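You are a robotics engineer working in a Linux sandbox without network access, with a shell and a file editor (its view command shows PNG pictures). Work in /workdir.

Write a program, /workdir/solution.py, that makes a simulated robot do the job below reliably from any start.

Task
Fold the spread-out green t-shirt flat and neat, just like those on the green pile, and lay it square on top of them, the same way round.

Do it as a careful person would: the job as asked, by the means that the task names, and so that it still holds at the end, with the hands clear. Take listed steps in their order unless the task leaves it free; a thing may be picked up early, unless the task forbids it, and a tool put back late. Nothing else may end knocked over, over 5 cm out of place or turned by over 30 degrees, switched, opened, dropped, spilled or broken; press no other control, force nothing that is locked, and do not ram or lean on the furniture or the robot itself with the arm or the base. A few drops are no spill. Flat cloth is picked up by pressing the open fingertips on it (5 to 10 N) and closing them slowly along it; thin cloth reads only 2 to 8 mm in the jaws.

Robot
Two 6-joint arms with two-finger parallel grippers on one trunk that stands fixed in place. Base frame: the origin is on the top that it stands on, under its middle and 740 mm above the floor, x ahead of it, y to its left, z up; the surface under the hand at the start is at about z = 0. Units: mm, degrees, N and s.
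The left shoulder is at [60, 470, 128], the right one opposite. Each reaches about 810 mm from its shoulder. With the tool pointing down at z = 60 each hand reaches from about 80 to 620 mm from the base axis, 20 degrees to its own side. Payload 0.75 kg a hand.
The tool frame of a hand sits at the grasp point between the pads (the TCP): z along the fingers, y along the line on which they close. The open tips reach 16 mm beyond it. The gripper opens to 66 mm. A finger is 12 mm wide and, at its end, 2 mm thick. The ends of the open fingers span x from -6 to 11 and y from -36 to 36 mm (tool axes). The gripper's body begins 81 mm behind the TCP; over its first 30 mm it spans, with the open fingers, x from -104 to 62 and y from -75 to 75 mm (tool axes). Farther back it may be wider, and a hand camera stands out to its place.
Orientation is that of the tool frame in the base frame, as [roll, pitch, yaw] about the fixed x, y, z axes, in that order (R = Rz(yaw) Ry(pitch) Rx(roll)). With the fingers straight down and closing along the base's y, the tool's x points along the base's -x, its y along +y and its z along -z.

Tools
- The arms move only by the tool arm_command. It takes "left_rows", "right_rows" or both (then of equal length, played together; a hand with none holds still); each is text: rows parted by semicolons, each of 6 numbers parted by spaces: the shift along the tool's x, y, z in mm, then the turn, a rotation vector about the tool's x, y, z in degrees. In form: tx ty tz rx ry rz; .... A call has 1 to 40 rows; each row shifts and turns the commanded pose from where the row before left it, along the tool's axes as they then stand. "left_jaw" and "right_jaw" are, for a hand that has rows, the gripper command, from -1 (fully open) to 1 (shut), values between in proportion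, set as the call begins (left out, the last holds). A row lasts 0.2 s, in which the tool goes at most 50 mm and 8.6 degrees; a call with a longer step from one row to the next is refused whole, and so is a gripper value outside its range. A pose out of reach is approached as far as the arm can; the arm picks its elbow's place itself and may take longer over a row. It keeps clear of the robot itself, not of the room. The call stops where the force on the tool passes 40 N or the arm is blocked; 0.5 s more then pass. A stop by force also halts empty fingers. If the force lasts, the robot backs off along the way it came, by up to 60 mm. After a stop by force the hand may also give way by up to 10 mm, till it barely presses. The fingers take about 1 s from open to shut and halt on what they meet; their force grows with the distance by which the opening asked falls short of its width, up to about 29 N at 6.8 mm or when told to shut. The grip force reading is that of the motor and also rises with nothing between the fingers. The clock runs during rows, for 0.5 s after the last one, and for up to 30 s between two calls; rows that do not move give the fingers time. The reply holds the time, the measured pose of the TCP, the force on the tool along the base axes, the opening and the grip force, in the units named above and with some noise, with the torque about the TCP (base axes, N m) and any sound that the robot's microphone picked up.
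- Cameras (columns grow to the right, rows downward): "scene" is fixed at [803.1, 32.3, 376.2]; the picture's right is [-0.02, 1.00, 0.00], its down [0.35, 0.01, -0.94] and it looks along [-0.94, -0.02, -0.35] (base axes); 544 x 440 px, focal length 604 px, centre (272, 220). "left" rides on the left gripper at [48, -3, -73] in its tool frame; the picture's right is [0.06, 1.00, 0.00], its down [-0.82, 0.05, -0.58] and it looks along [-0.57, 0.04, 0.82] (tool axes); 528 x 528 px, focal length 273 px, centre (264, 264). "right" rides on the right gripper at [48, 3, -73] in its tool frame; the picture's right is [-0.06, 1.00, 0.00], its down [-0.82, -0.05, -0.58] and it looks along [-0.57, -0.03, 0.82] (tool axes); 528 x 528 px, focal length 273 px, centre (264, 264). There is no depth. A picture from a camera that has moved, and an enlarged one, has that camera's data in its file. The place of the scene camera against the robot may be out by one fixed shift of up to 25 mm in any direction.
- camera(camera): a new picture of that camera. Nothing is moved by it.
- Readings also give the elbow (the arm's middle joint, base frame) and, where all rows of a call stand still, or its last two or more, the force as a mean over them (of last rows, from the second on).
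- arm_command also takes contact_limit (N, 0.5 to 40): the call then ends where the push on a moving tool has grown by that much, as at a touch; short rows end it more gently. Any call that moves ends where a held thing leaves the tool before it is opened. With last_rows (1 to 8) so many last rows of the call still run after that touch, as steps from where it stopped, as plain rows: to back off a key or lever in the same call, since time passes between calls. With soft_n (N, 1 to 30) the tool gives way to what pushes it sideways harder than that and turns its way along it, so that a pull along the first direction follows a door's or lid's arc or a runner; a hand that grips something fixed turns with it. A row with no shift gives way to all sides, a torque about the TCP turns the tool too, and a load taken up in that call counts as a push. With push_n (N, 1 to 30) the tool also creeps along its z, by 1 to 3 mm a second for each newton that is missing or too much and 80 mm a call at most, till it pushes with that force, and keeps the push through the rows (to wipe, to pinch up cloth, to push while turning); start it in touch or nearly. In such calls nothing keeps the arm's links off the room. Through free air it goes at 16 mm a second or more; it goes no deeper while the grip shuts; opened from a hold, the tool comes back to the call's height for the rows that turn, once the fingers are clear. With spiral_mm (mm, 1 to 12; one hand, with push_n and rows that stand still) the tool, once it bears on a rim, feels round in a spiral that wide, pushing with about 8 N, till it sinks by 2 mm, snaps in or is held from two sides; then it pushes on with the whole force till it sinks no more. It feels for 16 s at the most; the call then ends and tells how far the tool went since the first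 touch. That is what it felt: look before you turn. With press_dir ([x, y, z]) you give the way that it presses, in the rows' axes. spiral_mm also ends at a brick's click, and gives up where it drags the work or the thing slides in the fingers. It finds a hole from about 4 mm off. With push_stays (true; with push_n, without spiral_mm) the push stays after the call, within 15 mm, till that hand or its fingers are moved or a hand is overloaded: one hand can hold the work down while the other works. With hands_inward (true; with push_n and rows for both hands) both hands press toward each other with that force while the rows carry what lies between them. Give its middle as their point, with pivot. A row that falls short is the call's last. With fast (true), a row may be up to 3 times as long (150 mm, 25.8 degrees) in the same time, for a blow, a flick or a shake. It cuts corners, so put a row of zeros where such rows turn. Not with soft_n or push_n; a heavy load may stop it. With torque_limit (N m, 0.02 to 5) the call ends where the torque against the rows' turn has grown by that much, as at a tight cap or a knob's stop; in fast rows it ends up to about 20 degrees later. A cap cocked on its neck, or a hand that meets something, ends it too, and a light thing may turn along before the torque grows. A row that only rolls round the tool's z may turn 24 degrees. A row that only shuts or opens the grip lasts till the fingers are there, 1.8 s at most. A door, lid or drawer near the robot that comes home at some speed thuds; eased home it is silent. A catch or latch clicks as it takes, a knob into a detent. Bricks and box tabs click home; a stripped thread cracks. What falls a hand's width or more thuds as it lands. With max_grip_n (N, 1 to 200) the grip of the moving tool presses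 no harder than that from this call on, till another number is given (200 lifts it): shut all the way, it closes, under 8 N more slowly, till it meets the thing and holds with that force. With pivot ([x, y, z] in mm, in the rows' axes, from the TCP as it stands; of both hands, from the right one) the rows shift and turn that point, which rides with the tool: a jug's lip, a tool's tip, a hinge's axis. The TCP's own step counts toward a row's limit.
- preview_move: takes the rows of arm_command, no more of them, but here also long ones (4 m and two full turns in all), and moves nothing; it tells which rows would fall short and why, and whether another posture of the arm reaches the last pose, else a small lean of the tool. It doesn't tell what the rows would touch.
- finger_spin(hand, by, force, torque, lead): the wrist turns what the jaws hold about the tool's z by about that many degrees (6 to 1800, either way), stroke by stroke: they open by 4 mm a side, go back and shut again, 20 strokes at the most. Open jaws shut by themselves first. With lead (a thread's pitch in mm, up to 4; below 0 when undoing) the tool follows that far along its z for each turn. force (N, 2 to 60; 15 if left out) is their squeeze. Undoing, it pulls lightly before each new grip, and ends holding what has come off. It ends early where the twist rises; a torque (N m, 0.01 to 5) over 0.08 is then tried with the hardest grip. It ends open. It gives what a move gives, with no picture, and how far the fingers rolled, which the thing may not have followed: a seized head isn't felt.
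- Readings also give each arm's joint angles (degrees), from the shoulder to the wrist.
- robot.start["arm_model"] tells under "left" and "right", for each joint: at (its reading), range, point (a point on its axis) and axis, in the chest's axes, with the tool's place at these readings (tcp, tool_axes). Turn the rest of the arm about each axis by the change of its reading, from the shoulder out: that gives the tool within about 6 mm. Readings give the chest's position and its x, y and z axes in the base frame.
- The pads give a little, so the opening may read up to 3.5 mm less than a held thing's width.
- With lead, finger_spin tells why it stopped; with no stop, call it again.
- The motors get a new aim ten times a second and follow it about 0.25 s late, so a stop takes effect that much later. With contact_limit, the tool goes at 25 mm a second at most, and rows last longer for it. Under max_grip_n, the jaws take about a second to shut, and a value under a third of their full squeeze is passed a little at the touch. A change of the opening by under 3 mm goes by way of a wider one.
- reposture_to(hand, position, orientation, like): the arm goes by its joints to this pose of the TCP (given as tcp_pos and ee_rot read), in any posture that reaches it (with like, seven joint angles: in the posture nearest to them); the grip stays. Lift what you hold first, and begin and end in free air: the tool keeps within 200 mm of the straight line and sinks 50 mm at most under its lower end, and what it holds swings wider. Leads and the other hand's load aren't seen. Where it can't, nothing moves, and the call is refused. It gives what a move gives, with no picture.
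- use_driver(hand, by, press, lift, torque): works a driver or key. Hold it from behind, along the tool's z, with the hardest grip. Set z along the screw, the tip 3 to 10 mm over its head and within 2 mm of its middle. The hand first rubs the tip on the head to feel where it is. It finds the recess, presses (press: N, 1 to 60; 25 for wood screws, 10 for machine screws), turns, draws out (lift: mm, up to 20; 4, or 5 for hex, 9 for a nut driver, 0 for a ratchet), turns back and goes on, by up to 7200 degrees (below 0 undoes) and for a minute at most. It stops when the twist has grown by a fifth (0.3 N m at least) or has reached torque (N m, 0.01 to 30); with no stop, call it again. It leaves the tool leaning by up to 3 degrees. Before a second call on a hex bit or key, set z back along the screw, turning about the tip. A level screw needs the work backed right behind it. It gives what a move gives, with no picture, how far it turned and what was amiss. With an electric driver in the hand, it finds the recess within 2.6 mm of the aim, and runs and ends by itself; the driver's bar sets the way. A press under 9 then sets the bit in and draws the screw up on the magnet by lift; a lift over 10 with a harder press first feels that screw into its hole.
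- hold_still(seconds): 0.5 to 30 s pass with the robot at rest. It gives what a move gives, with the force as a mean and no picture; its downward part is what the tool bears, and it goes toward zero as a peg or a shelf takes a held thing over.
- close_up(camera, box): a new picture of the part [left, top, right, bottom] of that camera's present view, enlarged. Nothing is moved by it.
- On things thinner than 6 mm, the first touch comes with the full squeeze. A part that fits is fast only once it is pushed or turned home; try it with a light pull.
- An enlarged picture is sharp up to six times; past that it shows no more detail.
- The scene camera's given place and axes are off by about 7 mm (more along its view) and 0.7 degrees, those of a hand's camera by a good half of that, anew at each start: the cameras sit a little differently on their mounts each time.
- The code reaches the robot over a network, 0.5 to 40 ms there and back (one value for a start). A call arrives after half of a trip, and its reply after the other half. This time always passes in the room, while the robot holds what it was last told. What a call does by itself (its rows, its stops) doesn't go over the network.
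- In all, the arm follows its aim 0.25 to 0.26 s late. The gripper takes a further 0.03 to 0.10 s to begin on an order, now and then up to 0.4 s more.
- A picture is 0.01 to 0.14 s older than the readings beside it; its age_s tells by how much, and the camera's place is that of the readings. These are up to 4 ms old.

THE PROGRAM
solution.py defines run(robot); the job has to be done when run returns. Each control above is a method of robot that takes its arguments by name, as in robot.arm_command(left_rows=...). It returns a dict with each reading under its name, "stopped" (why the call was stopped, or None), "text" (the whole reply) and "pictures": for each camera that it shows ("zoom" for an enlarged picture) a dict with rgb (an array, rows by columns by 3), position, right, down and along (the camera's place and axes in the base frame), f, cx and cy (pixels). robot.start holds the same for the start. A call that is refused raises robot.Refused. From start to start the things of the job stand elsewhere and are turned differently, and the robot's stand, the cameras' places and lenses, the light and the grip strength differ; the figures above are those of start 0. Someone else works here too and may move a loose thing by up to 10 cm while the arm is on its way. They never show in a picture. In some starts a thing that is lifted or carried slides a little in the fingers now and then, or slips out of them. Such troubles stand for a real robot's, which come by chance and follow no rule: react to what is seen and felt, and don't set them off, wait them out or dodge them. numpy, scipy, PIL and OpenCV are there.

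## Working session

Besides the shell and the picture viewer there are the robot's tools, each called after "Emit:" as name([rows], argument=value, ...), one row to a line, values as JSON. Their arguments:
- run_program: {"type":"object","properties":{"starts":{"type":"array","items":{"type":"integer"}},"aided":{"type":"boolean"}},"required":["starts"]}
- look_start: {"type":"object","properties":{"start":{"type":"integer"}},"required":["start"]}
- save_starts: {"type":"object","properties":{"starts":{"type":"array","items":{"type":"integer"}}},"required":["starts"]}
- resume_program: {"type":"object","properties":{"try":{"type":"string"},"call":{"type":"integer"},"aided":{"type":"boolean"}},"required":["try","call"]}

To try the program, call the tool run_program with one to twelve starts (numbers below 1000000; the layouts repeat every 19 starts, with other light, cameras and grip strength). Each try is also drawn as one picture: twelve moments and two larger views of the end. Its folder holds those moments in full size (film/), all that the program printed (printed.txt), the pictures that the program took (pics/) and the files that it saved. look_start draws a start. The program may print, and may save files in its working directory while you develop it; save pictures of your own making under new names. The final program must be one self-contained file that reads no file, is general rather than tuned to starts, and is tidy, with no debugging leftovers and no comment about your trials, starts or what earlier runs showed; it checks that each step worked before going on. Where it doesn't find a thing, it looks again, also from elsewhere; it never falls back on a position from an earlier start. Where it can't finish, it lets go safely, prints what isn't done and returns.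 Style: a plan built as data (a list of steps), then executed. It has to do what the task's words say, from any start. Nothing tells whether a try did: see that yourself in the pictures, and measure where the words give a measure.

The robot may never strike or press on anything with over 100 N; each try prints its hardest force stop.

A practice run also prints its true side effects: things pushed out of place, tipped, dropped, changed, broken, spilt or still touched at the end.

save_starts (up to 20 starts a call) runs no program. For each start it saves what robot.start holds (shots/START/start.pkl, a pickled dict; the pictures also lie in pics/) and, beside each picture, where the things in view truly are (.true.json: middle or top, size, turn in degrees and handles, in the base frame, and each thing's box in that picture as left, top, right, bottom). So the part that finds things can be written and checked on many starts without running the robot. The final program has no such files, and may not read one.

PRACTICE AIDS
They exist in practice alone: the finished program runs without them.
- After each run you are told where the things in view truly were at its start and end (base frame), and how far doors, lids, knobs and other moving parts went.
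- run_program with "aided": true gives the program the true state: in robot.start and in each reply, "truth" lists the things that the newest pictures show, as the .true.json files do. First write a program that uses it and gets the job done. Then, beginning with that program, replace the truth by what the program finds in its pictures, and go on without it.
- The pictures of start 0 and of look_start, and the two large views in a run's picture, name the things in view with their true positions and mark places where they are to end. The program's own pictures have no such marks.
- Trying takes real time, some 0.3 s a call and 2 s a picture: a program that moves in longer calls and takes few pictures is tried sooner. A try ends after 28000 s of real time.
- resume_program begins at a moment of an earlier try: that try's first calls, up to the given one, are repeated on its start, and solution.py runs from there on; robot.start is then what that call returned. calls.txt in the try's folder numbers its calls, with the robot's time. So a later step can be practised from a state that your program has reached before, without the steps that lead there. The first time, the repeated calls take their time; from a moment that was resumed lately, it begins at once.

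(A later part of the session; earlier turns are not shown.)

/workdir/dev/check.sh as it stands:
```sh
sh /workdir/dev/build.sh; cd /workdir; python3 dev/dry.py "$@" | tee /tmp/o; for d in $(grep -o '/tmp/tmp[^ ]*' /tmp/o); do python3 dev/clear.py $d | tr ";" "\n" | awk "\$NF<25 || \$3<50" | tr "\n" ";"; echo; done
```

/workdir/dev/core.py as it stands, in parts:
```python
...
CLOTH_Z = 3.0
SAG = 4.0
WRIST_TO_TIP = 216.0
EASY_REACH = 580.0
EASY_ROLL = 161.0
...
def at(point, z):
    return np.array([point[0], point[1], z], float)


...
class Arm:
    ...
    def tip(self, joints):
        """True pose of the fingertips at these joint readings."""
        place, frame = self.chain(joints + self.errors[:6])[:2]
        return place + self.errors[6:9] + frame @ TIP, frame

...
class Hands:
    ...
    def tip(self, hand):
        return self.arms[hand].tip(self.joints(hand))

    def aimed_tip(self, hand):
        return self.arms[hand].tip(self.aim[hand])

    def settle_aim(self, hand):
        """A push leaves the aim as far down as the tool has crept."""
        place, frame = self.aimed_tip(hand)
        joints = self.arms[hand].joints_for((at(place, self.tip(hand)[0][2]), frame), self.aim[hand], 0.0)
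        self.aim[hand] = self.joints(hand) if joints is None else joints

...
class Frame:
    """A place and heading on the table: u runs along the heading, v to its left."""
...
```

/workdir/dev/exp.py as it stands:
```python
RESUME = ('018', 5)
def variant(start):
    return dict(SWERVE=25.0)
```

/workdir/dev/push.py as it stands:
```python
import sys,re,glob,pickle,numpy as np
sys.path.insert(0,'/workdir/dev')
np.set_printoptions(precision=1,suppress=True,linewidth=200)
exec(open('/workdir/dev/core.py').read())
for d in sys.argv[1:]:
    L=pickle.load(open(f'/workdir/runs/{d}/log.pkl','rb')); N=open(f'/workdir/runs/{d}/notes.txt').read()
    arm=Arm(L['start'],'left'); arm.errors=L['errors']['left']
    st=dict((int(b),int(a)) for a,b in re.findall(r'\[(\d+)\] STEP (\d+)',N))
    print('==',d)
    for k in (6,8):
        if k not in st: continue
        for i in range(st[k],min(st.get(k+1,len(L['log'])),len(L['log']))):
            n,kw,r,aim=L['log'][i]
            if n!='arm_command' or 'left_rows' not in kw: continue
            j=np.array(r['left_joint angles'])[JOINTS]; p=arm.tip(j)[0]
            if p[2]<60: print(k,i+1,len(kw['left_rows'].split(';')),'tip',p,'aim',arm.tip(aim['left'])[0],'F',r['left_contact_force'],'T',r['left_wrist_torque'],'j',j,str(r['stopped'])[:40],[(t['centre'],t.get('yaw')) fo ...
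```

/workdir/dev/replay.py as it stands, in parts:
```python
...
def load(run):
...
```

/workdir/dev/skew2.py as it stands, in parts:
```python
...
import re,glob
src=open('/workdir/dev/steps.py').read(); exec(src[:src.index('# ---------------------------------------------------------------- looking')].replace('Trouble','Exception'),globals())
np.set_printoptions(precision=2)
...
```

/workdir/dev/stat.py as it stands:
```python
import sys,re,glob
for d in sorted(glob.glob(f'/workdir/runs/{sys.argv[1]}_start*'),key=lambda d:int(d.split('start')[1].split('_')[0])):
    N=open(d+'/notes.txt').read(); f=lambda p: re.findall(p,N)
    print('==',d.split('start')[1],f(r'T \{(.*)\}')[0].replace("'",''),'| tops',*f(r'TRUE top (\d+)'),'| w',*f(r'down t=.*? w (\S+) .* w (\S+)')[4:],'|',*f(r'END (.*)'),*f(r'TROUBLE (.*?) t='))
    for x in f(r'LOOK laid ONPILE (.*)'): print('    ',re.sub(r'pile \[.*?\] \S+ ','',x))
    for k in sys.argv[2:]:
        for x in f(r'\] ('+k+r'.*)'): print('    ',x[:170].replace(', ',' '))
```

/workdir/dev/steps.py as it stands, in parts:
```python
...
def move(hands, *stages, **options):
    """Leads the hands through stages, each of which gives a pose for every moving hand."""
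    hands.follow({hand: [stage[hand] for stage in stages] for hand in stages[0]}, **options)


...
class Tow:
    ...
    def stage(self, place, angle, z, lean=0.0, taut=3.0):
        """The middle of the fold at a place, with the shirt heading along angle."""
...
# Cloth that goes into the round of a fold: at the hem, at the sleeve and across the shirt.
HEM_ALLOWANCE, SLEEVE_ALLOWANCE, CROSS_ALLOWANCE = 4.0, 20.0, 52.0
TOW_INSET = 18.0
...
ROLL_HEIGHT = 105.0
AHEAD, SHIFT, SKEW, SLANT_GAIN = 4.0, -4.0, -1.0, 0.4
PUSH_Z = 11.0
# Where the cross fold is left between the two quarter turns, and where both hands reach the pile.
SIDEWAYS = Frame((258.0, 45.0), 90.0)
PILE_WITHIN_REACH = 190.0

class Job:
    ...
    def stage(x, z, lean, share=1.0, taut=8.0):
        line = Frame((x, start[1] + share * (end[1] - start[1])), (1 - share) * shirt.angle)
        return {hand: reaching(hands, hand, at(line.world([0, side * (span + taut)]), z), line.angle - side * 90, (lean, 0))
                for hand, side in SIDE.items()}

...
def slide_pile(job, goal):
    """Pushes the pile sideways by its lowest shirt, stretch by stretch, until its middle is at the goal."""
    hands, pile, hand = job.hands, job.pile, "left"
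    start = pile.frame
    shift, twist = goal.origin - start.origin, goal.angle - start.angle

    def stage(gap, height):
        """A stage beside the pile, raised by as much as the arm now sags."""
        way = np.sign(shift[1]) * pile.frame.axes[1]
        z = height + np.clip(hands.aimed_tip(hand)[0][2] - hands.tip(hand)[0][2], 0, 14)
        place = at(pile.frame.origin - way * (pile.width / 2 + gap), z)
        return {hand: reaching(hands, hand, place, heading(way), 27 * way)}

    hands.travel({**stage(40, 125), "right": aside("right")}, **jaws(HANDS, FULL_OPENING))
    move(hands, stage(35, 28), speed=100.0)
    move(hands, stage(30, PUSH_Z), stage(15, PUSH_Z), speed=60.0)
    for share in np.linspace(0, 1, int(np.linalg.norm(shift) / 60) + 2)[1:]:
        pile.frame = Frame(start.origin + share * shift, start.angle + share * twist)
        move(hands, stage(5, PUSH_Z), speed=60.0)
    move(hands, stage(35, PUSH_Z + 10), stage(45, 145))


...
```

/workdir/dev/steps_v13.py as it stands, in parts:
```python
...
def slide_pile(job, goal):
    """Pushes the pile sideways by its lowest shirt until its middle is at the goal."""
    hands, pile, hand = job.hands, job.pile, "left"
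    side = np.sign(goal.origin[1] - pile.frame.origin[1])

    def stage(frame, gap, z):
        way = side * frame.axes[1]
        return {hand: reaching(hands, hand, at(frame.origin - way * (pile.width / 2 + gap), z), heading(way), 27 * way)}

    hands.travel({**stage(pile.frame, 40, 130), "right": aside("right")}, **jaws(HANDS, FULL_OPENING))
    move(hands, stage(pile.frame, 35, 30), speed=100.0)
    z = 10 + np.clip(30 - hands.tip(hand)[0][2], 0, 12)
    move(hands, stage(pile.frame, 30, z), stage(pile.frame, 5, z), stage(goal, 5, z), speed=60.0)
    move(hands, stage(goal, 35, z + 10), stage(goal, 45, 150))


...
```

Emit:
run_program(starts=[215,216,217,218,219,220,221,222,223,224,225,226], aided=true)

```text
start 215: the program ran to its end; ended at 341 s after 197 calls; force stops 0; side effects: none; picture: runs/037_start215/film.png
truly, at the start (base frame, mm): green t-shirt middle [320.0, -40.0, 2.0], its own corners (two of the hem, then the upper outer ends) [[80.0, 114.0, 2.0], [98.0, -219.0, 2.0], [449.0, -285.0, 3.0], [421.0, 219.0, 3.0]], the middle of its top edge [523.0, -28.0, 2.0], 100% lying open; folded green t-shirt middle [374.0, 359.0, 52.0], turned 90.0 degrees; folded green t-shirt middle [368.0, 365.0, 31.0], turned 91.0 degrees; folded green t-shirt middle [365.0, 361.0, 10.0], turned 89.0 degrees
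truly, at the end (base frame, mm): green t-shirt middle [396.0, 364.0, 73.0], its own corners (two of the hem, then the upper outer ends) [[307.0, 320.0, 71.0], [315.0, 411.0, 70.0], [409.0, 338.0, 68.0], [361.0, 407.0, 77.0]], the middle of its top edge [281.0, 368.0, 64.0], 28% lying open; folded green t-shirt middle [371.0, 350.0, 52.0], turned 90.0 degrees; folded green t-shirt middle [364.0, 353.0, 31.0], turned 90.0 degrees; folded green t-shirt middle [361.0, 351.0, 10.0], turned 90.0 degrees
The shirt lies folded on the pile.

start 216: the program ran to its end; ended at 335 s after 199 calls; force stops 0; side effects: none; picture: runs/037_start216/film.png
truly, at the start (base frame, mm): green t-shirt middle [297.0, -35.0, 2.0], its own corners (two of the hem, then the upper outer ends) [[64.0, 130.0, 2.0], [67.0, -203.0, 2.0], [414.0, -286.0, 3.0], [410.0, 218.0, 3.0]], the middle of its top edge [500.0, -33.0, 2.0], 100% lying open; folded green t-shirt middle [324.0, 409.0, 52.0], turned 90.0 degrees; folded green t-shirt middle [318.0, 415.0, 31.0], turned 91.0 degrees; folded green t-shirt middle [315.0, 411.0, 10.0], turned 89.0 degrees
truly, at the end (base frame, mm): green t-shirt middle [346.0, 397.0, 73.0], its own corners (two of the hem, then the upper outer ends) [[261.0, 359.0, 72.0], [268.0, 453.0, 71.0], [324.0, 363.0, 70.0], [307.0, 426.0, 72.0]], the middle of its top edge [233.0, 399.0, 64.0], 30% lying open; folded green t-shirt middle [337.0, 395.0, 52.0], turned 86.0 degrees; folded green t-shirt middle [323.0, 399.0, 31.0], turned 88.0 degrees; folded green t-shirt middle [320.0, 392.0, 10.0], turned 89.0 degrees
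The shirt lies folded on the pile.

start 217: the program ran to its end; ended at 351 s after 199 calls; force stops 0; side effects: none; picture: runs/037_start217/film.png
truly, at the start (base frame, mm): green t-shirt middle [314.0, -54.0, 2.0], its own corners (two of the hem, then the upper outer ends) [[71.0, 96.0, 2.0], [95.0, -236.0, 2.0], [447.0, -297.0, 3.0], [411.0, 206.0, 3.0]], the middle of its top edge [516.0, -39.0, 2.0], 100% lying open; folded green t-shirt middle [374.0, 409.0, 52.0], turned 90.0 degrees; folded green t-shirt middle [368.0, 415.0, 31.0], turned 91.0 degrees; folded green t-shirt middle [365.0, 411.0, 10.0], turned 89.0 degrees
truly, at the end (base frame, mm): green t-shirt middle [395.0, 405.0, 74.0], its own corners (two of the hem, then the upper outer ends) [[305.0, 369.0, 73.0], [303.0, 457.0, 78.0], [429.0, 417.0, 67.0], [351.0, 431.0, 68.0]], the middle of its top edge [283.0, 401.0, 66.0], 28% lying open; folded green t-shirt middle [371.0, 400.0, 52.0], turned 90.0 degrees; folded green t-shirt middle [366.0, 404.0, 31.0], turned 90.0 degrees; folded green t-shirt middle [363.0, 402.0, 10.0], turned 90.0 degrees
The shirt lies folded on the pile.

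start 218: the program ran to its end; ended at 334 s after 197 calls; force stops 0; side effects: none; picture: runs/037_start218/film.png
truly, at the start (base frame, mm): green t-shirt middle [324.0, -100.0, 2.0], its own corners (two of the hem, then the upper outer ends) [[108.0, 87.0, 2.0], [79.0, -245.0, 2.0], [415.0, -361.0, 3.0], [459.0, 141.0, 3.0]], the middle of its top edge [526.0, -118.0, 2.0], 100% lying open; folded green t-shirt middle [374.0, 309.0, 52.0], turned 90.0 degrees; folded green t-shirt middle [368.0, 315.0, 31.0], turned 91.0 degrees; folded green t-shirt middle [365.0, 311.0, 10.0], turned 89.0 degrees
truly, at the end (base frame, mm): green t-shirt middle [403.0, 297.0, 75.0], its own corners (two of the hem, then the upper outer ends) [[311.0, 256.0, 74.0], [325.0, 338.0, 71.0], [411.0, 295.0, 75.0], [376.0, 303.0, 80.0]], the middle of its top edge [295.0, 288.0, 64.0], 28% lying open; folded green t-shirt middle [387.0, 302.0, 52.0], turned 92.0 degrees; folded green t-shirt middle [369.0, 303.0, 31.0], turned 92.0 degrees; folded green t-shirt middle [366.0, 305.0, 10.0], turned 90.0 degrees
The shirt lies folded on the pile.

start 219: the program ran to its end; ended at 343 s after 199 calls; force stops 0; side effects: none; picture: runs/037_start219/film.png
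truly, at the start (base frame, mm): green t-shirt middle [297.0, 20.0, 2.0], its own corners (two of the hem, then the upper outer ends) [[61.0, 180.0, 2.0], [71.0, -153.0, 2.0], [419.0, -229.0, 3.0], [404.0, 276.0, 3.0]], the middle of its top edge [500.0, 26.0, 2.0], 100% lying open; folded green t-shirt middle [374.0, 409.0, 52.0], turned 90.0 degrees; folded green t-shirt middle [368.0, 415.0, 31.0], turned 91.0 degrees; folded green t-shirt middle [365.0, 411.0, 10.0], turned 89.0 degrees
truly, at the end (base frame, mm): green t-shirt middle [394.0, 391.0, 74.0], its own corners (two of the hem, then the upper outer ends) [[297.0, 348.0, 72.0], [313.0, 426.0, 71.0], [403.0, 397.0, 70.0], [362.0, 426.0, 81.0]], the middle of its top edge [286.0, 381.0, 64.0], 27% lying open; folded green t-shirt middle [379.0, 388.0, 52.0], turned 89.0 degrees; folded green t-shirt middle [366.0, 392.0, 31.0], turned 90.0 degrees; folded green t-shirt middle [363.0, 388.0, 10.0], turned 91.0 degrees
The shirt lies folded on the pile.

start 220: the program ran to its end; ended at 332 s after 199 calls; force stops 0; side effects: none; picture: runs/037_start220/film.png
truly, at the start (base frame, mm): green t-shirt middle [301.0, -2.0, 2.0], its own corners (two of the hem, then the upper outer ends) [[55.0, 141.0, 2.0], [87.0, -190.0, 2.0], [439.0, -243.0, 3.0], [391.0, 260.0, 3.0]], the middle of its top edge [503.0, 17.0, 2.0], 100% lying open; folded green t-shirt middle [374.0, 409.0, 52.0], turned 90.0 degrees; folded green t-shirt middle [368.0, 415.0, 31.0], turned 91.0 degrees; folded green t-shirt middle [365.0, 411.0, 10.0], turned 89.0 degrees
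truly, at the end (base frame, mm): green t-shirt middle [396.0, 395.0, 74.0], its own corners (two of the hem, then the upper outer ends) [[312.0, 352.0, 74.0], [316.0, 446.0, 73.0], [396.0, 397.0, 67.0], [351.0, 416.0, 76.0]], the middle of its top edge [284.0, 387.0, 64.0], 30% lying open; folded green t-shirt middle [386.0, 394.0, 52.0], turned 89.0 degrees; folded green t-shirt middle [366.0, 397.0, 31.0], turned 90.0 degrees; folded green t-shirt middle [363.0, 395.0, 10.0], turned 91.0 degrees
The shirt lies folded on the pile.

start 221: the program ran to its end; ended at 339 s after 197 calls; force stops 0; side effects: none; picture: runs/037_start221/film.png
truly, at the start (base frame, mm): green t-shirt middle [290.0, -15.0, 2.0], its own corners (two of the hem, then the upper outer ends) [[74.0, 172.0, 2.0], [45.0, -160.0, 2.0], [382.0, -276.0, 3.0], [426.0, 227.0, 3.0]], the middle of its top edge [492.0, -32.0, 2.0], 100% lying open; folded green t-shirt middle [374.0, 409.0, 52.0], turned 90.0 degrees; folded green t-shirt middle [368.0, 415.0, 31.0], turned 91.0 degrees; folded green t-shirt middle [365.0, 411.0, 10.0], turned 89.0 degrees
truly, at the end (base frame, mm): green t-shirt middle [394.0, 399.0, 74.0], its own corners (two of the hem, then the upper outer ends) [[298.0, 370.0, 72.0], [311.0, 433.0, 78.0], [355.0, 373.0, 69.0], [348.0, 430.0, 77.0]], the middle of its top edge [291.0, 402.0, 70.0], 27% lying open; folded green t-shirt middle [380.0, 392.0, 52.0], turned 88.0 degrees; folded green t-shirt middle [367.0, 396.0, 31.0], turned 89.0 degrees; folded green t-shirt middle [365.0, 395.0, 10.0], turned 90.0 degrees
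The shirt lies folded on the pile.

start 222: the program ran to its end; ended at 335 s after 198 calls; force stops 0; side effects: none; picture: runs/037_start222/film.png
truly, at the start (base frame, mm): green t-shirt middle [289.0, 3.0, 2.0], its own corners (two of the hem, then the upper outer ends) [[50.0, 159.0, 2.0], [65.0, -174.0, 2.0], [415.0, -244.0, 3.0], [392.0, 261.0, 3.0]], the middle of its top edge [492.0, 12.0, 2.0], 100% lying open; folded green t-shirt middle [374.0, 409.0, 52.0], turned 90.0 degrees; folded green t-shirt middle [368.0, 415.0, 31.0], turned 91.0 degrees; folded green t-shirt middle [365.0, 411.0, 10.0], turned 89.0 degrees
truly, at the end (base frame, mm): green t-shirt middle [384.0, 416.0, 72.0], its own corners (two of the hem, then the upper outer ends) [[289.0, 376.0, 72.0], [295.0, 460.0, 72.0], [387.0, 419.0, 71.0], [344.0, 437.0, 79.0]], the middle of its top edge [277.0, 428.0, 68.0], 29% lying open; folded green t-shirt middle [374.0, 398.0, 52.0], turned 90.0 degrees; folded green t-shirt middle [361.0, 402.0, 31.0], turned 90.0 degrees; folded green t-shirt middle [359.0, 401.0, 10.0], turned 90.0 degrees
The shirt lies folded on the pile.

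start 223: the program ran to its end; ended at 394 s after 227 calls; force stops 1, the hardest at 40 N; side effects: none; picture: runs/037_start223/film.png
truly, at the start (base frame, mm): green t-shirt middle [280.0, 101.0, 2.0], its own corners (two of the hem, then the upper outer ends) [[52.0, 271.0, 2.0], [46.0, -62.0, 2.0], [390.0, -153.0, 3.0], [399.0, 351.0, 3.0]], the middle of its top edge [483.0, 97.0, 2.0], 100% lying open; folded green t-shirt middle [324.0, 509.0, 52.0], turned 90.0 degrees; folded green t-shirt middle [318.0, 515.0, 31.0], turned 91.0 degrees; folded green t-shirt middle [315.0, 511.0, 10.0], turned 89.0 degrees
truly, at the end (base frame, mm): green t-shirt middle [346.0, 503.0, 75.0], its own corners (two of the hem, then the upper outer ends) [[267.0, 466.0, 71.0], [256.0, 528.0, 74.0], [345.0, 497.0, 77.0], [312.0, 540.0, 85.0]], the middle of its top edge [235.0, 514.0, 64.0], 27% lying open; folded green t-shirt middle [335.0, 490.0, 52.0], turned 88.0 degrees; folded green t-shirt middle [321.0, 495.0, 31.0], turned 89.0 degrees; folded green t-shirt middle [320.0, 492.0, 10.0], turned 89.0 degrees
While trying to draw the pile within reach: a move was cut short (stopped in row 5 (left hand): the force on the tool passed its limit at 40 N (the readings are from after the stop); the commanded pose is now the measured one).
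The shirt lies folded on the pile.

start 224: the program ran to its end; ended at 346 s after 198 calls; force stops 0; side effects: none; picture: runs/037_start224/film.png
truly, at the start (base frame, mm): green t-shirt middle [323.0, 5.0, 2.0], its own corners (two of the hem, then the upper outer ends) [[93.0, 174.0, 2.0], [90.0, -159.0, 2.0], [435.0, -249.0, 3.0], [440.0, 256.0, 3.0]], the middle of its top edge [526.0, 3.0, 2.0], 100% lying open; folded green t-shirt middle [374.0, 409.0, 52.0], turned 90.0 degrees; folded green t-shirt middle [368.0, 415.0, 31.0], turned 91.0 degrees; folded green t-shirt middle [365.0, 411.0, 10.0], turned 89.0 degrees
truly, at the end (base frame, mm): green t-shirt middle [391.0, 395.0, 73.0], its own corners (two of the hem, then the upper outer ends) [[304.0, 363.0, 72.0], [305.0, 433.0, 71.0], [351.0, 367.0, 71.0], [341.0, 426.0, 74.0]], the middle of its top edge [280.0, 392.0, 64.0], 28% lying open; folded green t-shirt middle [375.0, 396.0, 52.0], turned 89.0 degrees; folded green t-shirt middle [366.0, 399.0, 31.0], turned 90.0 degrees; folded green t-shirt middle [364.0, 399.0, 10.0], turned 90.0 degrees
The shirt lies folded on the pile.

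start 225: the program ran to its end; ended at 371 s after 211 calls; force stops 0; side effects: none; picture: runs/037_start225/film.png
truly, at the start (base frame, mm): green t-shirt middle [283.0, -2.0, 2.0], its own corners (two of the hem, then the upper outer ends) [[50.0, 163.0, 2.0], [53.0, -170.0, 2.0], [400.0, -254.0, 3.0], [396.0, 251.0, 3.0]], the middle of its top edge [486.0, -1.0, 2.0], 100% lying open; folded green t-shirt middle [324.0, 409.0, 52.0], turned 90.0 degrees; folded green t-shirt middle [318.0, 415.0, 31.0], turned 91.0 degrees; folded green t-shirt middle [315.0, 411.0, 10.0], turned 89.0 degrees
truly, at the end (base frame, mm): green t-shirt middle [356.0, 408.0, 75.0], its own corners (two of the hem, then the upper outer ends) [[273.0, 369.0, 80.0], [276.0, 457.0, 71.0], [344.0, 385.0, 68.0], [362.0, 330.0, 73.0]], the middle of its top edge [244.0, 420.0, 64.0], 28% lying open; folded green t-shirt middle [341.0, 407.0, 52.0], turned 89.0 degrees; folded green t-shirt middle [325.0, 410.0, 31.0], turned 89.0 degrees; folded green t-shirt middle [322.0, 404.0, 10.0], turned 90.0 degrees
While trying to put the pile back: the pile is not back in its place.
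The shirt lies folded on the pile.

start 226: the program ran to its end; ended at 341 s after 199 calls; force stops 0; side effects: none; picture: runs/037_start226/film.png
truly, at the start (base frame, mm): green t-shirt middle [325.0, -41.0, 2.0], its own corners (two of the hem, then the upper outer ends) [[94.0, 126.0, 2.0], [93.0, -207.0, 2.0], [439.0, -294.0, 3.0], [440.0, 211.0, 3.0]], the middle of its top edge [528.0, -41.0, 2.0], 100% lying open; folded green t-shirt middle [374.0, 409.0, 52.0], turned 90.0 degrees; folded green t-shirt middle [368.0, 415.0, 31.0], turned 91.0 degrees; folded green t-shirt middle [365.0, 411.0, 10.0], turned 89.0 degrees
truly, at the end (base frame, mm): green t-shirt middle [390.0, 403.0, 74.0], its own corners (two of the hem, then the upper outer ends) [[321.0, 361.0, 73.0], [330.0, 458.0, 74.0], [364.0, 392.0, 67.0], [328.0, 442.0, 78.0]], the middle of its top edge [266.0, 403.0, 64.0], 31% lying open; folded green t-shirt middle [374.0, 395.0, 52.0], turned 89.0 degrees; folded green t-shirt middle [364.0, 400.0, 31.0], turned 89.0 degrees; folded green t-shirt middle [362.0, 398.0, 10.0], turned 90.0 degrees
The shirt lies folded on the pile.
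```

```bash
cd /workdir; python3 dev/stat.py 037; python3 dev/ends.py 037; python3 dev/push.py 037_start223 037_start225 | cut -c1-260
```

```text
== 215 SWERVE: 25.0 | tops 16 22 33 35 35 | w ('6.0', '7.0') ('6.7', '6.0') | height 33.0 print shift [8.8 12.9] 
     top 92 neck [-90. 14.] corners [[120 -76] [127 95] [-83 94] [-82 -83]] hem [[-65 -35] [-55 57]] 
== 216 SWERVE: 25.0 | tops 23 39 38 34 31 | w ('6.9', '6.2') ('6.7', '6.4') | height 32.0 print shift [-1.9 1.4] 
     top 96 neck [-104. -6.] corners [[105 -93] [104 93] [-105 82] [-87 -103]] hem [[-74 -44] [-73 50]] 
== 217 SWERVE: 25.0 | tops 20 28 36 41 37 | w ('6.3', '5.7') ('6.1', '5.2') | height 30.0 print shift [12.4 4. ] 
     top 99 neck [-88. -0.] corners [[120 -82] [121 89] [-67 111] [-69 -105]] hem [[-68 -32] [-68 57]] 
== 218 SWERVE: 25.0 | tops 25 37 43 35 33 | w ('8.0', '7.3') ('6.2', '5.9') | height 39.0 print shift [7.1 0.6] 
     top 100 neck [-92. -12.] corners [[113 -83] [112 83] [-93 77] [-71 -110]] hem [[-76 -44] [-61 37]] 
== 219 SWERVE: 25.0 | tops 20 37 42 39 33 | w ('6.4', '5.0') ('6.7', '5.0') | height 40.0 print shift [10.3 -4.1] 
     top 94 neck [-93. -12.] corners [[109 -90] [115 88] [-92 84] [-86 -100]] hem [[-82 -45] [-67 34]] 
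== 220 SWERVE: 25.0 | tops 22 28 39 37 33 | w ('7.0', '5.9') ('6.2', '4.7') | height 32.0 print shift [11.4 -1.6] 
     top 94 neck [-100. -10.] corners [[112 -86] [107 86] [-98 84] [-84 -110]] hem [[-74 -44] [-70 50]] 
== 221 SWERVE: 25.0 | tops 22 33 32 41 34 | w ('7.5', '6.2') ('6.2', '6.8') | height 30.0 print shift [11.7 4.1] 
     top 103 neck [-89. 4.] corners [[111 -77] [108 97] [-75 106] [-73 -102]] hem [[-80 -28] [-70 36]] 
== 222 SWERVE: 25.0 | tops 20 40 36 37 37 | w ('6.3', '5.6') ('6.9', '5.3') | height 32.0 print shift [6.6 12.6] 
     top 93 neck [-97. 25.] corners [[110 96] [-81 115] [-87 -82] [103 -87]] hem [[-85 -27] [-78 57]] 
== 223 SWERVE: 25.0 | tops 23 35 38 38 37 | w ('7.8', '6.7') ('6.3', '6.3') | height 36.0 print shift [8.5 10.6] 
     top 98 neck [-99. 17.] corners [[104 -81] [110 85] [-94 90] [-89 -86]] hem [[-68 -30] [-78 31]] 
== 224 SWERVE: 25.0 | tops 22 31 25 38 34 | w ('6.2', '6.2') ('6.2', '5.9') | height 28.0 print shift [1.8 -3.3] 
     top 101 neck [-94. -6.] corners [[119 -79] [114 82] [-84 96] [-76 -109]] hem [[-70 -35] [-71 35]] 
== 225 SWERVE: 25.0 | tops 21 38 41 37 37 | w ('5.0', '8.1') ('7.3', '5.6') | height 31.0 print shift [13.9 1.7] 
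     top 98 neck [-98. 6.] corners [[105 -97] [115 84] [-91 88] [-94 -90]] hem [[-69 -45] [-66 44]] 
== 226 SWERVE: 25.0 | tops 21 26 30 32 36 | w ('5.8', '6.6') ('6.2', '3.8') | height 28.0 print shift [-4. 7.8] 
     top 94 neck [-108. 4.] corners [[116 -87] [117 93] [-102 101] [-93 -88]] hem [[-53 -38] [-45 59]] 
ok
== 037_start223
6 141 6 tip [327.7 636.3  27.2] aim [329.4 634.5  29.3] F [0.2, 1.3, 4.0] T [-0.08, 0.17, -0.11] j [ -45.3   15.5  111.7   21.3   73.9 -144.1] None [([318.0, 515.0, 31.0], 91.0), ([324.0, 509.0, 52.0], 90.0), ([315.0, 511.0, 10.0], 89.0)]
6 142 4 tip [327.1 615.6   4.1] aim [329.5 614.5  13.2] F [4.6, 7.0, -1.7] T [-0.1, 0.11, -0.1] j [ -43.1   16.7  115.8   22.8   69.1 -144.3] None [([318.0, 515.0, 31.0], 91.0), ([315.0, 511.0, 10.0], 89.0), ([324.0, 509.0, 52.0], 90.0)]
6 143 6 tip [325.1 553.5  11.4] aim [329.6 551.5  20. ] F [5.5, 4.8, -2.6] T [-0.11, 0.18, -0.16] j [ -35.1    9.8  124.7   26.2   64.9 -139.4] None [([317.0, 459.0, 31.0], 92.0), ([311.0, 457.0, 10.0], 91.0), ([324.0, 454.0, 52.0], 91.0)]
6 144 5 tip [325.7 503.1  13.9] aim [329.6 498.5  19.3] F [5.0, 6.9, 4.9] T [-0.09, 0.32, -0.23] j [ -26.9    5.3  130.4   29.6   60.7 -133.6] None [([319.0, 408.0, 31.0], 92.0), ([313.0, 408.0, 10.0], 92.0), ([325.0, 404.0, 52.0], 91.0)]
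6 145 5 tip [328.8 456.6  14.8] aim [329.6 445.5  16.4] F [2.1, 10.2, 15.7] T [-0.14, 0.66, -0.51] j [ -18.1    2.1  134.4   33.5   55.8 -128.1] None [([322.0, 360.0, 31.0], 93.0), ([316.0, 361.0, 10.0], 92.0), ([328.0, 356.0, 52.0], 92.0)]
6 146 5 tip [333.9 421.8  15. ] aim [329.6 392.5  12.7] F [-2.0, -1.3, 0.7] T [0.11, -0.17, 0.17] j [ -10.9    1.   135.8   36.5   52.1 -123.5] stopped in row 5 (left hand): the force  [([326.0, 321.0, 31.0], 92.0), ([320.0, 323.0, 10.0], 91.0), ([332.0, 317.0
6 147 1 tip [333.9 421.8  15. ] aim [334.4 422.2  15.1] F [0.2, -1.0, -0.3] T [0.11, -0.21, 0.11] j [ -10.9    1.   135.8   36.5   52.1 -123.5] None [([326.0, 321.0, 31.0], 92.0), ([320.0, 323.0, 10.0], 91.0), ([332.0, 317.0, 52.0], 92.0)]
6 168 5 tip [332.6 446.2  32. ] aim [331.2 444.4  29.6] F [0.3, 0.4, 3.3] T [-0.05, 0.14, -0.14] j [ -15.9   -0.8  133.5   33.2   57.8 -123. ] None [([326.0, 321.0, 31.0], 92.0), ([320.0, 323.0, 10.0], 91.0), ([332.0, 317.0, 52.0], 92.0)]
6 169 4 tip [333.2 426.   13.2] aim [332.2 424.4  11. ] F [3.5, 1.0, 2.4] T [-0.06, 0.15, -0.16] j [ -11.9    1.7  135.5   36.3   52.7 -123.2] None [([326.0, 321.0, 31.0], 92.0), ([320.0, 323.0, 10.0], 91.0), ([332.0, 317.0, 52.0], 92.0)]
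6 170 5 tip [334.5 378.8  13.1] aim [331.6 371.8  11. ] F [1.7, 4.9, 5.0] T [-0.07, 0.19, -0.19] j [  -1.8    1.   136.4   39.2   48.4 -115.9] None [([332.0, 279.0, 31.0], 95.0), ([327.0, 280.0, 10.0], 94.0), ([338.0, 277.0, 52.0], 95.0)]
6 171 4 tip [332.8 336.6  14.4] aim [330.6 329.1  11. ] F [-3.1, 4.5, 4.9] T [-0.01, 0.01, -0.1] j [   7.3    1.   136.    40.8   45.1 -109.3] None [([329.0, 238.0, 31.0], 95.0), ([325.0, 238.0, 10.0], 94.0), ([336.0, 236.0, 52.0], 94.0)]
6 172 4 tip [334.3 295.4  15.1] aim [329.6 286.4  11. ] F [-2.7, 8.3, 10.9] T [-0.03, 0.48, -0.27] j [  15.5    2.4  134.1   42.4   41.9 -103.4] None [([329.0, 197.0, 31.0], 94.0), ([325.0, 198.0, 10.0], 93.0), ([336.0, 195.0, 52.0], 93.0)]
8 212 5 tip [350.2  70.   28.7] aim [351.4  68.4  36.2] F [-7.4, 11.3, -0.1] T [0.1, -0.01, 0.0] j [ 59.1  50.4  49.  -11.1 102.4 152.4] None [([346.0, 194.0, 52.0], 93.0), ([329.0, 196.0, 31.0], 94.0), ([325.0, 197.0, 10.0], 93.0)]
8 213 4 tip [347.5  85.    6. ] aim [350.   88.3  18.2] F [8.2, -16.8, 1.7] T [0.13, 0.15, 0.23] j [ 58.4  51.3  52.6 -10.9 101.2 152.8] None [([346.0, 194.0, 52.0], 93.0), ([329.0, 196.0, 31.0], 94.0), ([325.0, 197.0, 10.0], 93.0)]
8 214 6 tip [345.4 151.3   8.1] aim [347.1 150.5  22.8] F [6.3, -11.3, -2.5] T [0.15, 0.17, 0.07] j [ 54.6  39.3  75.2 -12.   90.9 151.2] None [([343.0, 241.0, 52.0], 90.0), ([326.0, 246.0, 31.0], 92.0), ([323.0, 246.0, 10.0], 91.0)]
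8 215 5 tip [343.1 203.2  12.5] aim [344.9 202.7  25. ] F [5.6, -8.8, -2.3] T [0.12, 0.2, 0.12] j [ 51.1  31.2  89.  -13.4  84.4 149.5] None [([339.0, 293.0, 52.0], 90.0), ([323.0, 297.0, 31.0], 91.0), ([320.0, 298.0, 10.0], 91.0)]
8 216 5 tip [341.3 254.4  12.2] aim [342.6 254.9  23.5] F [6.1, -8.1, -3.3] T [0.1, 0.18, 0.09] j [ 46.9  24.8 100.3 -15.2  78.6 147.6] None [([336.0, 344.0, 52.0], 91.0), ([319.0, 348.0, 31.0], 92.0), ([317.0, 349.0, 10.0], 91.0)]
8 217 5 tip [339.4 302.5  15.1] aim [340.4 307.1  22.5] F [4.7, -7.6, 0.8] T [0.09, 0.27, 0.17] j [ 42.3  18.8 109.6 -17.4  73.8 144.8] None [([333.0, 393.0, 52.0], 91.0), ([317.0, 396.0, 31.0], 91.0), ([315.0, 396.0, 10.0], 91.0)]
8 218 5 tip [338.2 350.4  16.1] aim [338.2 359.3  18.5] F [3.8, -9.8, 9.7] T [0.14, 0.48, 0.26] j [ 36.7  13.1 118.1 -20.1  68.3 141.5] None [([333.0, 441.0, 52.0], 90.0), ([318.0, 445.0, 31.0], 90.0), ([317.0, 444.0, 10.0], 90.0)]
8 219 5 tip [339.6 397.8  16.5] aim [336.  411.5  13.2] F [2.9, -11.2, 16.1] T [0.11, 0.47, 0.3] j [ 30.    8.7 124.5 -23.4  63.6 137.1] None [([335.0, 490.0, 52.0], 88.0), ([321.0, 495.0, 31.0], 89.0), ([320.0, 492.0, 10.0], 89.0)]
== 037_start225
6 141 6 tip [323.4 535.1  28.4] aim [324.9 532.3  30.7] F [0.6, 1.6, 3.2] T [-0.11, 0.23, -0.15] j [ -30.7    4.7  127.3   23.1   64.7 -134.7] None [([318.0, 415.0, 31.0], 91.0), ([324.0, 409.0, 52.0], 90.0)]
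6 142 4 tip [321.7 514.5   7. ] aim [325.2 512.3  13.2] F [5.4, 4.0, -1.4] T [-0.13, 0.17, -0.15] j [ -27.4    6.7  130.4   25.2   59.9 -134.6] None [([318.0, 415.0, 31.0], 91.0), ([324.0, 409.0, 52.0], 90.0)]
6 143 6 tip [322.2 452.6  10.5] aim [325.3 448.2  17. ] F [6.1, 3.9, -3.7] T [-0.1, 0.22, -0.18] j [ -15.7    2.5  135.2   29.5   55.2 -126.5] None [([320.0, 357.0, 31.0], 93.0), ([326.0, 353.0, 52.0], 92.0)]
6 144 5 tip [322.6 397.4  10.3] aim [325.3 394.1  17.5] F [7.7, 2.4, -2.5] T [-0.04, 0.21, -0.19] j [  -4.     1.1  137.1   33.3   50.6 -118.5] None [([319.0, 302.0, 31.0], 92.0), ([325.0, 298.0, 52.0], 91.0)]
6 145 5 tip [320.3 344.3  11.2] aim [325.3 340.   18.5] F [-0.5, 2.1, -0.7] T [0.02, 0.2, -0.19] j [   7.7    0.7  137.3   36.2   46.  -110. ] None [([317.0, 249.0, 31.0], 92.0), ([324.0, 245.0, 52.0], 91.0)]
6 146 5 tip [320.5 291.9  12.9] aim [325.3 285.9  18.5] F [-4.9, 4.0, 3.6] T [0.03, 0.24, -0.17] j [  19.     1.8  135.2   37.5   41.3 -100.3] None [([318.0, 196.0, 31.0], 92.0), ([325.0, 192.0, 52.0], 91.0)]
8 186 5 tip [329.6  65.6  29.3] aim [332.8  61.5  36.9] F [-6.6, 11.7, 1.1] T [0.21, 0.08, 0.07] j [ 62.5  50.9  48.1 -14.8 104.2 154.1] None [([339.0, 193.0, 52.0], 92.0), ([321.0, 196.0, 31.0], 92.0), ([316.0, 195.0, 10.0], 92.0)]
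8 187 4 tip [327.5  82.9   2.5] aim [331.9  81.5  18.7] F [8.1, -17.6, -1.0] T [0.13, 0.04, 0.01] j [ 61.7  50.6  54.6 -14.6 100.4 154. ] None [([316.0, 195.0, 10.0], 92.0), ([321.0, 196.0, 31.0], 92.0), ([339.0, 193.0, 52.0], 92.0)]
8 188 6 tip [325.5 145.6  11.2] aim [331.9 145.5  25. ] F [6.7, -11.9, -1.5] T [0.15, 0.21, 0.11] j [ 58.2  38.   76.6 -15.4  90.4 153.2] None [([338.0, 239.0, 52.0], 90.0), ([322.0, 244.0, 31.0], 90.0), ([318.0, 243.0, 10.0], 90.0)]
8 189 5 tip [326.3 195.7  15.8] aim [332.3 199.6  25. ] F [4.6, -11.0, 0.7] T [0.16, 0.02, 0.11] j [ 54.8  29.9  90.1 -17.   83.7 151.7] None [([339.0, 288.0, 52.0], 89.0), ([322.0, 292.0, 31.0], 90.0), ([319.0, 290.0, 10.0], 90.0)]
8 190 5 tip [326.2 243.7  17.9] aim [332.8 253.7  19.7] F [3.8, -11.9, 9.3] T [0.12, 0.28, 0.23] j [ 50.9  23.  101.3 -18.7  77.7 149.9] None [([320.0, 336.0, 10.0], 89.0), ([324.0, 340.0, 31.0], 89.0), ([340.0, 336.0, 52.0], 89.0)]
8 191 5 tip [327.9 287.7  18.1] aim [333.2 307.8  12.8] F [1.0, -15.1, 21.9] T [0.15, 0.61, 0.39] j [ 46.6  17.1 110.6 -21.   71.8 147.4] None [([326.0, 382.0, 10.0], 87.0), ([330.0, 388.0, 31.0], 86.0), ([345.0, 382.0, 52.0], 86.0)]
8 201 6 tip [348.9 251.1  27.7] aim [352.  251.2  29.9] F [1.1, -1.5, 3.2] T [0.12, 0.19, 0.09] j [ 48.4  23.6  98.3 -20.5  79.6 145.7] None [([345.0, 382.0, 52.0], 86.0), ([327.0, 381.0, 10.0], 87.0), ([330.0, 388.0, 31.0], 86.0)]
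8 202 4 tip [347.9 270.9   3.1] aim [351.7 271.2  13.3] F [6.3, -8.3, -2.1] T [0.1, 0.1, 0.08] j [ 46.7  24.4 102.9 -21.6  74.7 145.8] None [([327.0, 381.0, 10.0], 87.0), ([330.0, 388.0, 31.0], 86.0), ([345.0, 382.0, 52.0], 86.0)]
8 203 4 tip [330.  306.7  12.1] aim [333.2 307.8  21.2] F [6.5, -7.3, -1.8] T [0.17, 0.2, 0.08] j [ 44.3  18.3 111.1 -21.6  72.9 146.4] None [([322.0, 403.0, 10.0], 90.0), ([326.0, 410.0, 31.0], 89.0), ([341.0, 407.0, 52.0], 89.0)]
```

View /workdir/pics/t.png

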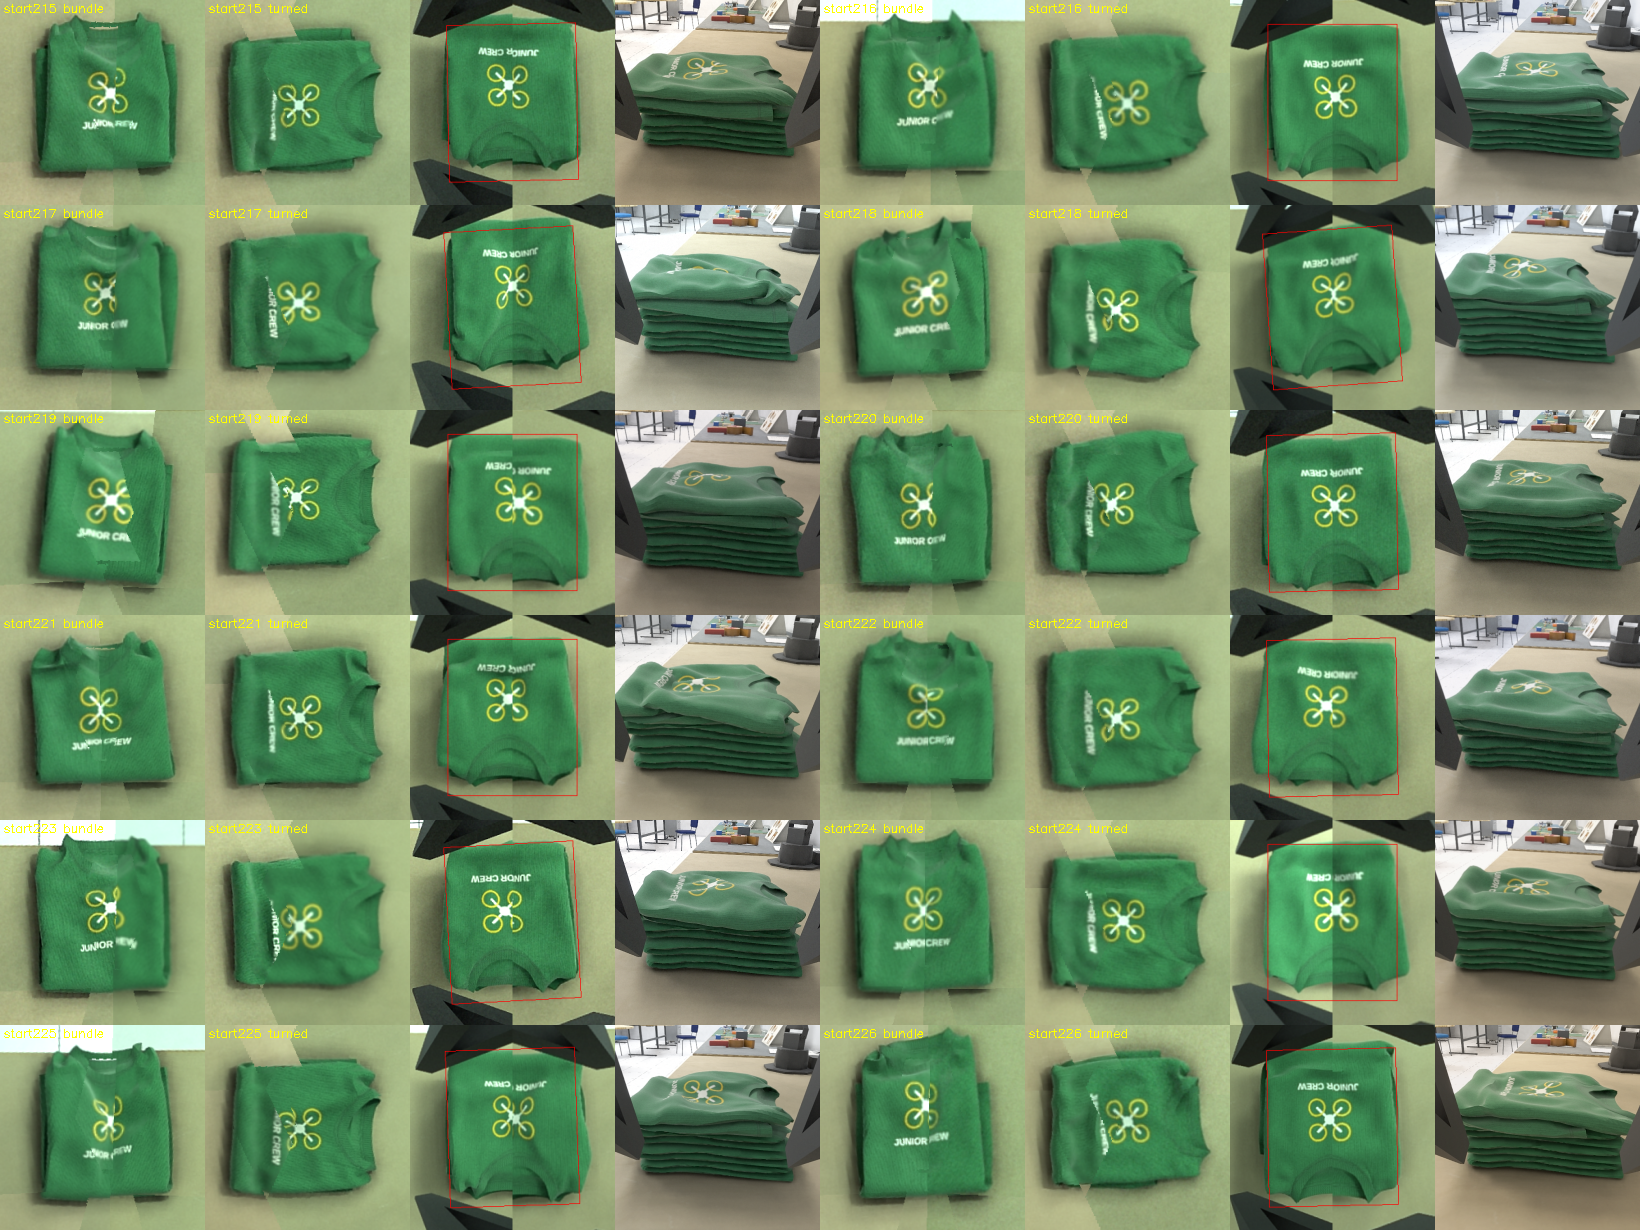

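```bash
cd /workdir; python3 - <<'EOF'
s=open('dev/steps.py').read()
def rep(a,b,n=1):
    global s
    assert s.count(a)==n,(a,s.count(a))
    s=s.replace(a,b)
rep('''        """A stage beside the pile, raised by as much as the arm now sags."""
        way = np.sign(shift[1]) * pile.frame.axes[1]
        z = height + np.clip(hands.aimed_tip(hand)[0][2] - hands.tip(hand)[0][2], 0, 14)
        place = at(pile.frame.origin - way * (pile.width / 2 + gap), z)
''','''        """A stage beside the pile, raised by as much as the arm now sags."""
        way = np.sign(shift[1]) * pile.frame.axes[1]
        place = at(pile.frame.origin - way * (pile.width / 2 + gap), height + np.clip(hands.sag(hand), -3, 15))
''')
rep('''    move(hands, stage(30, PUSH_Z), stage(15, PUSH_Z), speed=60.0)
    for share in np.linspace(0, 1, int(np.linalg.norm(shift) / 60) + 2)[1:]:
        pile.frame = Frame(start.origin + share * shift, start.angle + share * twist)
        move(hands, stage(5, PUSH_Z), speed=60.0)
    move(hands, stage(35, PUSH_Z + 10), stage(45, 145))
''','''    move(hands, stage(35, PUSH_Z), stage(25, PUSH_Z), speed=60.0)
    for share in np.linspace(0, 1, int(np.linalg.norm(shift) / 70) + 2)[1:]:
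        loose = stage(18, PUSH_Z)
        pile.frame = Frame(start.origin + share * shift, start.angle + share * twist)
        move(hands, loose, stage(-1, PUSH_Z), speed=60.0)
    move(hands, stage(25, PUSH_Z), stage(35, PUSH_Z + 15), stage(45, 145), speed=110.0)
''')
rep('''    """Pushes the pile sideways by its lowest shirt, stretch by stretch, until its middle is at the goal."""''',
'''    """Pushes the pile sideways by its lowest shirt until its middle is at the goal.

    The fingers come loose between stretches, so that they do not wedge the pile down."""''')
rep("PUSH_Z = 11.0","PUSH_Z = 10.0")
rep("PILE_WITHIN_REACH = 190.0","PILE_WITHIN_REACH = 193.0")
rep("AHEAD, SHIFT, SKEW, SLANT_GAIN = 4.0,","AHEAD, SHIFT, SKEW, SLANT_GAIN = 1.0,")
rep("= 4.0, 20.0, 52.0","= 4.0, 20.0, 60.0")
open('dev/steps.py','w').write(s)
s=open('dev/core.py').read()
rep('''    def settle_aim(self, hand):''','''    def sag(self, hand):
        """How far below their aim the fingertips would hang if nothing bore them."""
        borne = self.reading[hand + "_contact_force"][2]
        return self.aimed_tip(hand)[0][2] - self.tip(hand)[0][2] + borne / STIFFNESS

    def settle_aim(self, hand):''')
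rep("SAG = 4.0\n","SAG = 4.0\nSTIFFNESS = 2.5\n")
open('dev/core.py','w').write(s)
open('dev/exp.py','w').write("""RESUME = ('018', 5)
def variant(start):
    return [dict(HEM_ALLOWANCE=-2.0, SLEEVE_ALLOWANCE=14.0), dict(HEM_ALLOWANCE=-4.0, SLEEVE_ALLOWANCE=6.0)][start % 2]
""")
EOF
sh dev/check.sh 204; python3 - <<'EOF'
import json
for k in range(19):
    th=json.load(open(f'/workdir/shots/{k}/pics/000_scene.true.json'))['things']
    p=[t for t in th if 'size' in t]; print(k,[t['centre'][:2] for t in p][:1], end='; ')
EOF
python3 dev/skew2.py 037 | tail -24; grep -h "slant" runs/037_start*/notes.txt | tr '\n' ' '
```

```text
The shirt lies folded on the pile.
204 /tmp/tmpyn8p5e4r_start204 [198] STEP 9
 58: pole 48 arms 88; 79: pole 48 arms 87; 89: pole 62 arms -3; 163: pole 48 arms 66; 164: pole 38 arms 55;
0 [[374.0, 409.0]]; 1 [[374.0, 459.0]]; 2 [[324.0, 359.0]]; 3 [[324.0, 509.0]]; 4 [[374.0, 509.0]]; 5 [[374.0, 359.0]]; 6 [[374.0, 359.0]]; 7 [[324.0, 409.0]]; 8 [[374.0, 409.0]]; 9 [[374.0, 309.0]]; 10 [[374.0, 409.0]]; 11 [[374.0, 409.0]]; 12 [[374.0, 409.0]]; 13 [[374.0, 409.0]]; 14 [[324.0, 509.0]]; 15 [[374.0, 409.0]]; 16 [[324.0, 409.0]]; 17 [[374.0, 409.0]]; 18 [[374.0, 459.0]]; 037_start215 [-5.8  3.  14.1 -2.6  0.  -4.   4.5  1.5 -7.   9.5]
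037_start216 [ -4.3   3.   11.9   0.1   0.  -10.5  -6.    3.    1.    0. ]
037_start217 [-3.   0.   4.5 -3.2  0.  -0.5 -3.5  9.  -1.   3.5]
037_start218 [  3.2  -6.   -4.7  -1.7   0.  -16.5 -12.   -3.5   1.    0. ]
037_start219 [ -4.7  -9.    4.7  -0.7   0.   -7.  -11.   -4.5  -6.   -1. ]
037_start220 [ -7.1  -1.5   9.4  -0.4   0.  -13.  -10.    3.    5.    0. ]
037_start221 [-4.7  0.   6.4 -0.5  0.  -8.  -6.  -6.   3.  10. ]
037_start222 [-5.6  6.  17.3 -2.3  0.  12.  20.5 10.5 -7.   4.5]
037_start223 [-4.5  4.5  8.2 -0.9  0.   0.  15.  -1.5 -6.   2. ]
037_start224 [ 0.7 -3.   5.2  0.2  0.  -8.  -7.5 -1.5  5.   1.5]
037_start225 [ -3.8  -9.   -2.6  -1.7   0.    5.5  12.5   6.  -10.   -6.5]
037_start226 [-5.8  1.5 12.9 -0.4  0.   3.5  1.   7.5 -1.   3. ]
mean [-3.8 -0.9  7.3 -1.2  0.  -3.9 -0.2  2.  -1.9  2.2]
std  [ 2.8  4.8  6.2  1.1  0.   7.9 10.5  5.2  4.9  4.3]
[[-0.41  0.33  0.38 -0.42   nan  1.    0.87  0.69 -0.68  0.02]
 [-0.36  0.46  0.36 -0.4    nan  0.87  1.    0.52 -0.73  0.04]
 [-0.35  0.36  0.39 -0.46   nan  0.69  0.52  1.   -0.29 -0.13]]
[0] [-1.05 -4.69] 6.511043411809065 7.154099122828763
[0, 3] [-1.05 -3.11 -8.36] 5.608362631538151 7.154099122828763
[0, 2, 3] [-0.56  0.32 -3.19 -8.92] 5.421734027624745 7.154099122828763
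[0, 1, 3] [-0.77  0.39 -2.92 -6.74] 5.348379573683947 7.154099122828763
[0, 2, 4] [-0.63  0.28  0.   -5.1 ] 6.3910161994950325 7.154099122828763
[0, 1, 2, 3, 4] [-0.75  0.36  0.03 -2.94  0.   -6.9 ] 5.347835141559771 7.154099122828763
[152] slant 3.1  [153] slant 2.5  [153] slant 1.7  [152] slant -1.5  [153] slant 2.6  [153] slant 3.4  [151] slant 2.2  [152] slant 3.3  [179] slant 2.5  [152] slant -0.6  [153] slant 1.7  [153] slant 2.9  
numpy/lib/_function_base_impl.py:3065: RuntimeWarning: invalid value encountered in divide
  c /= stddev[:, None]
numpy/lib/_function_base_impl.py:3066: RuntimeWarning: invalid value encountered in divide
  c /= stddev[None, :]
```

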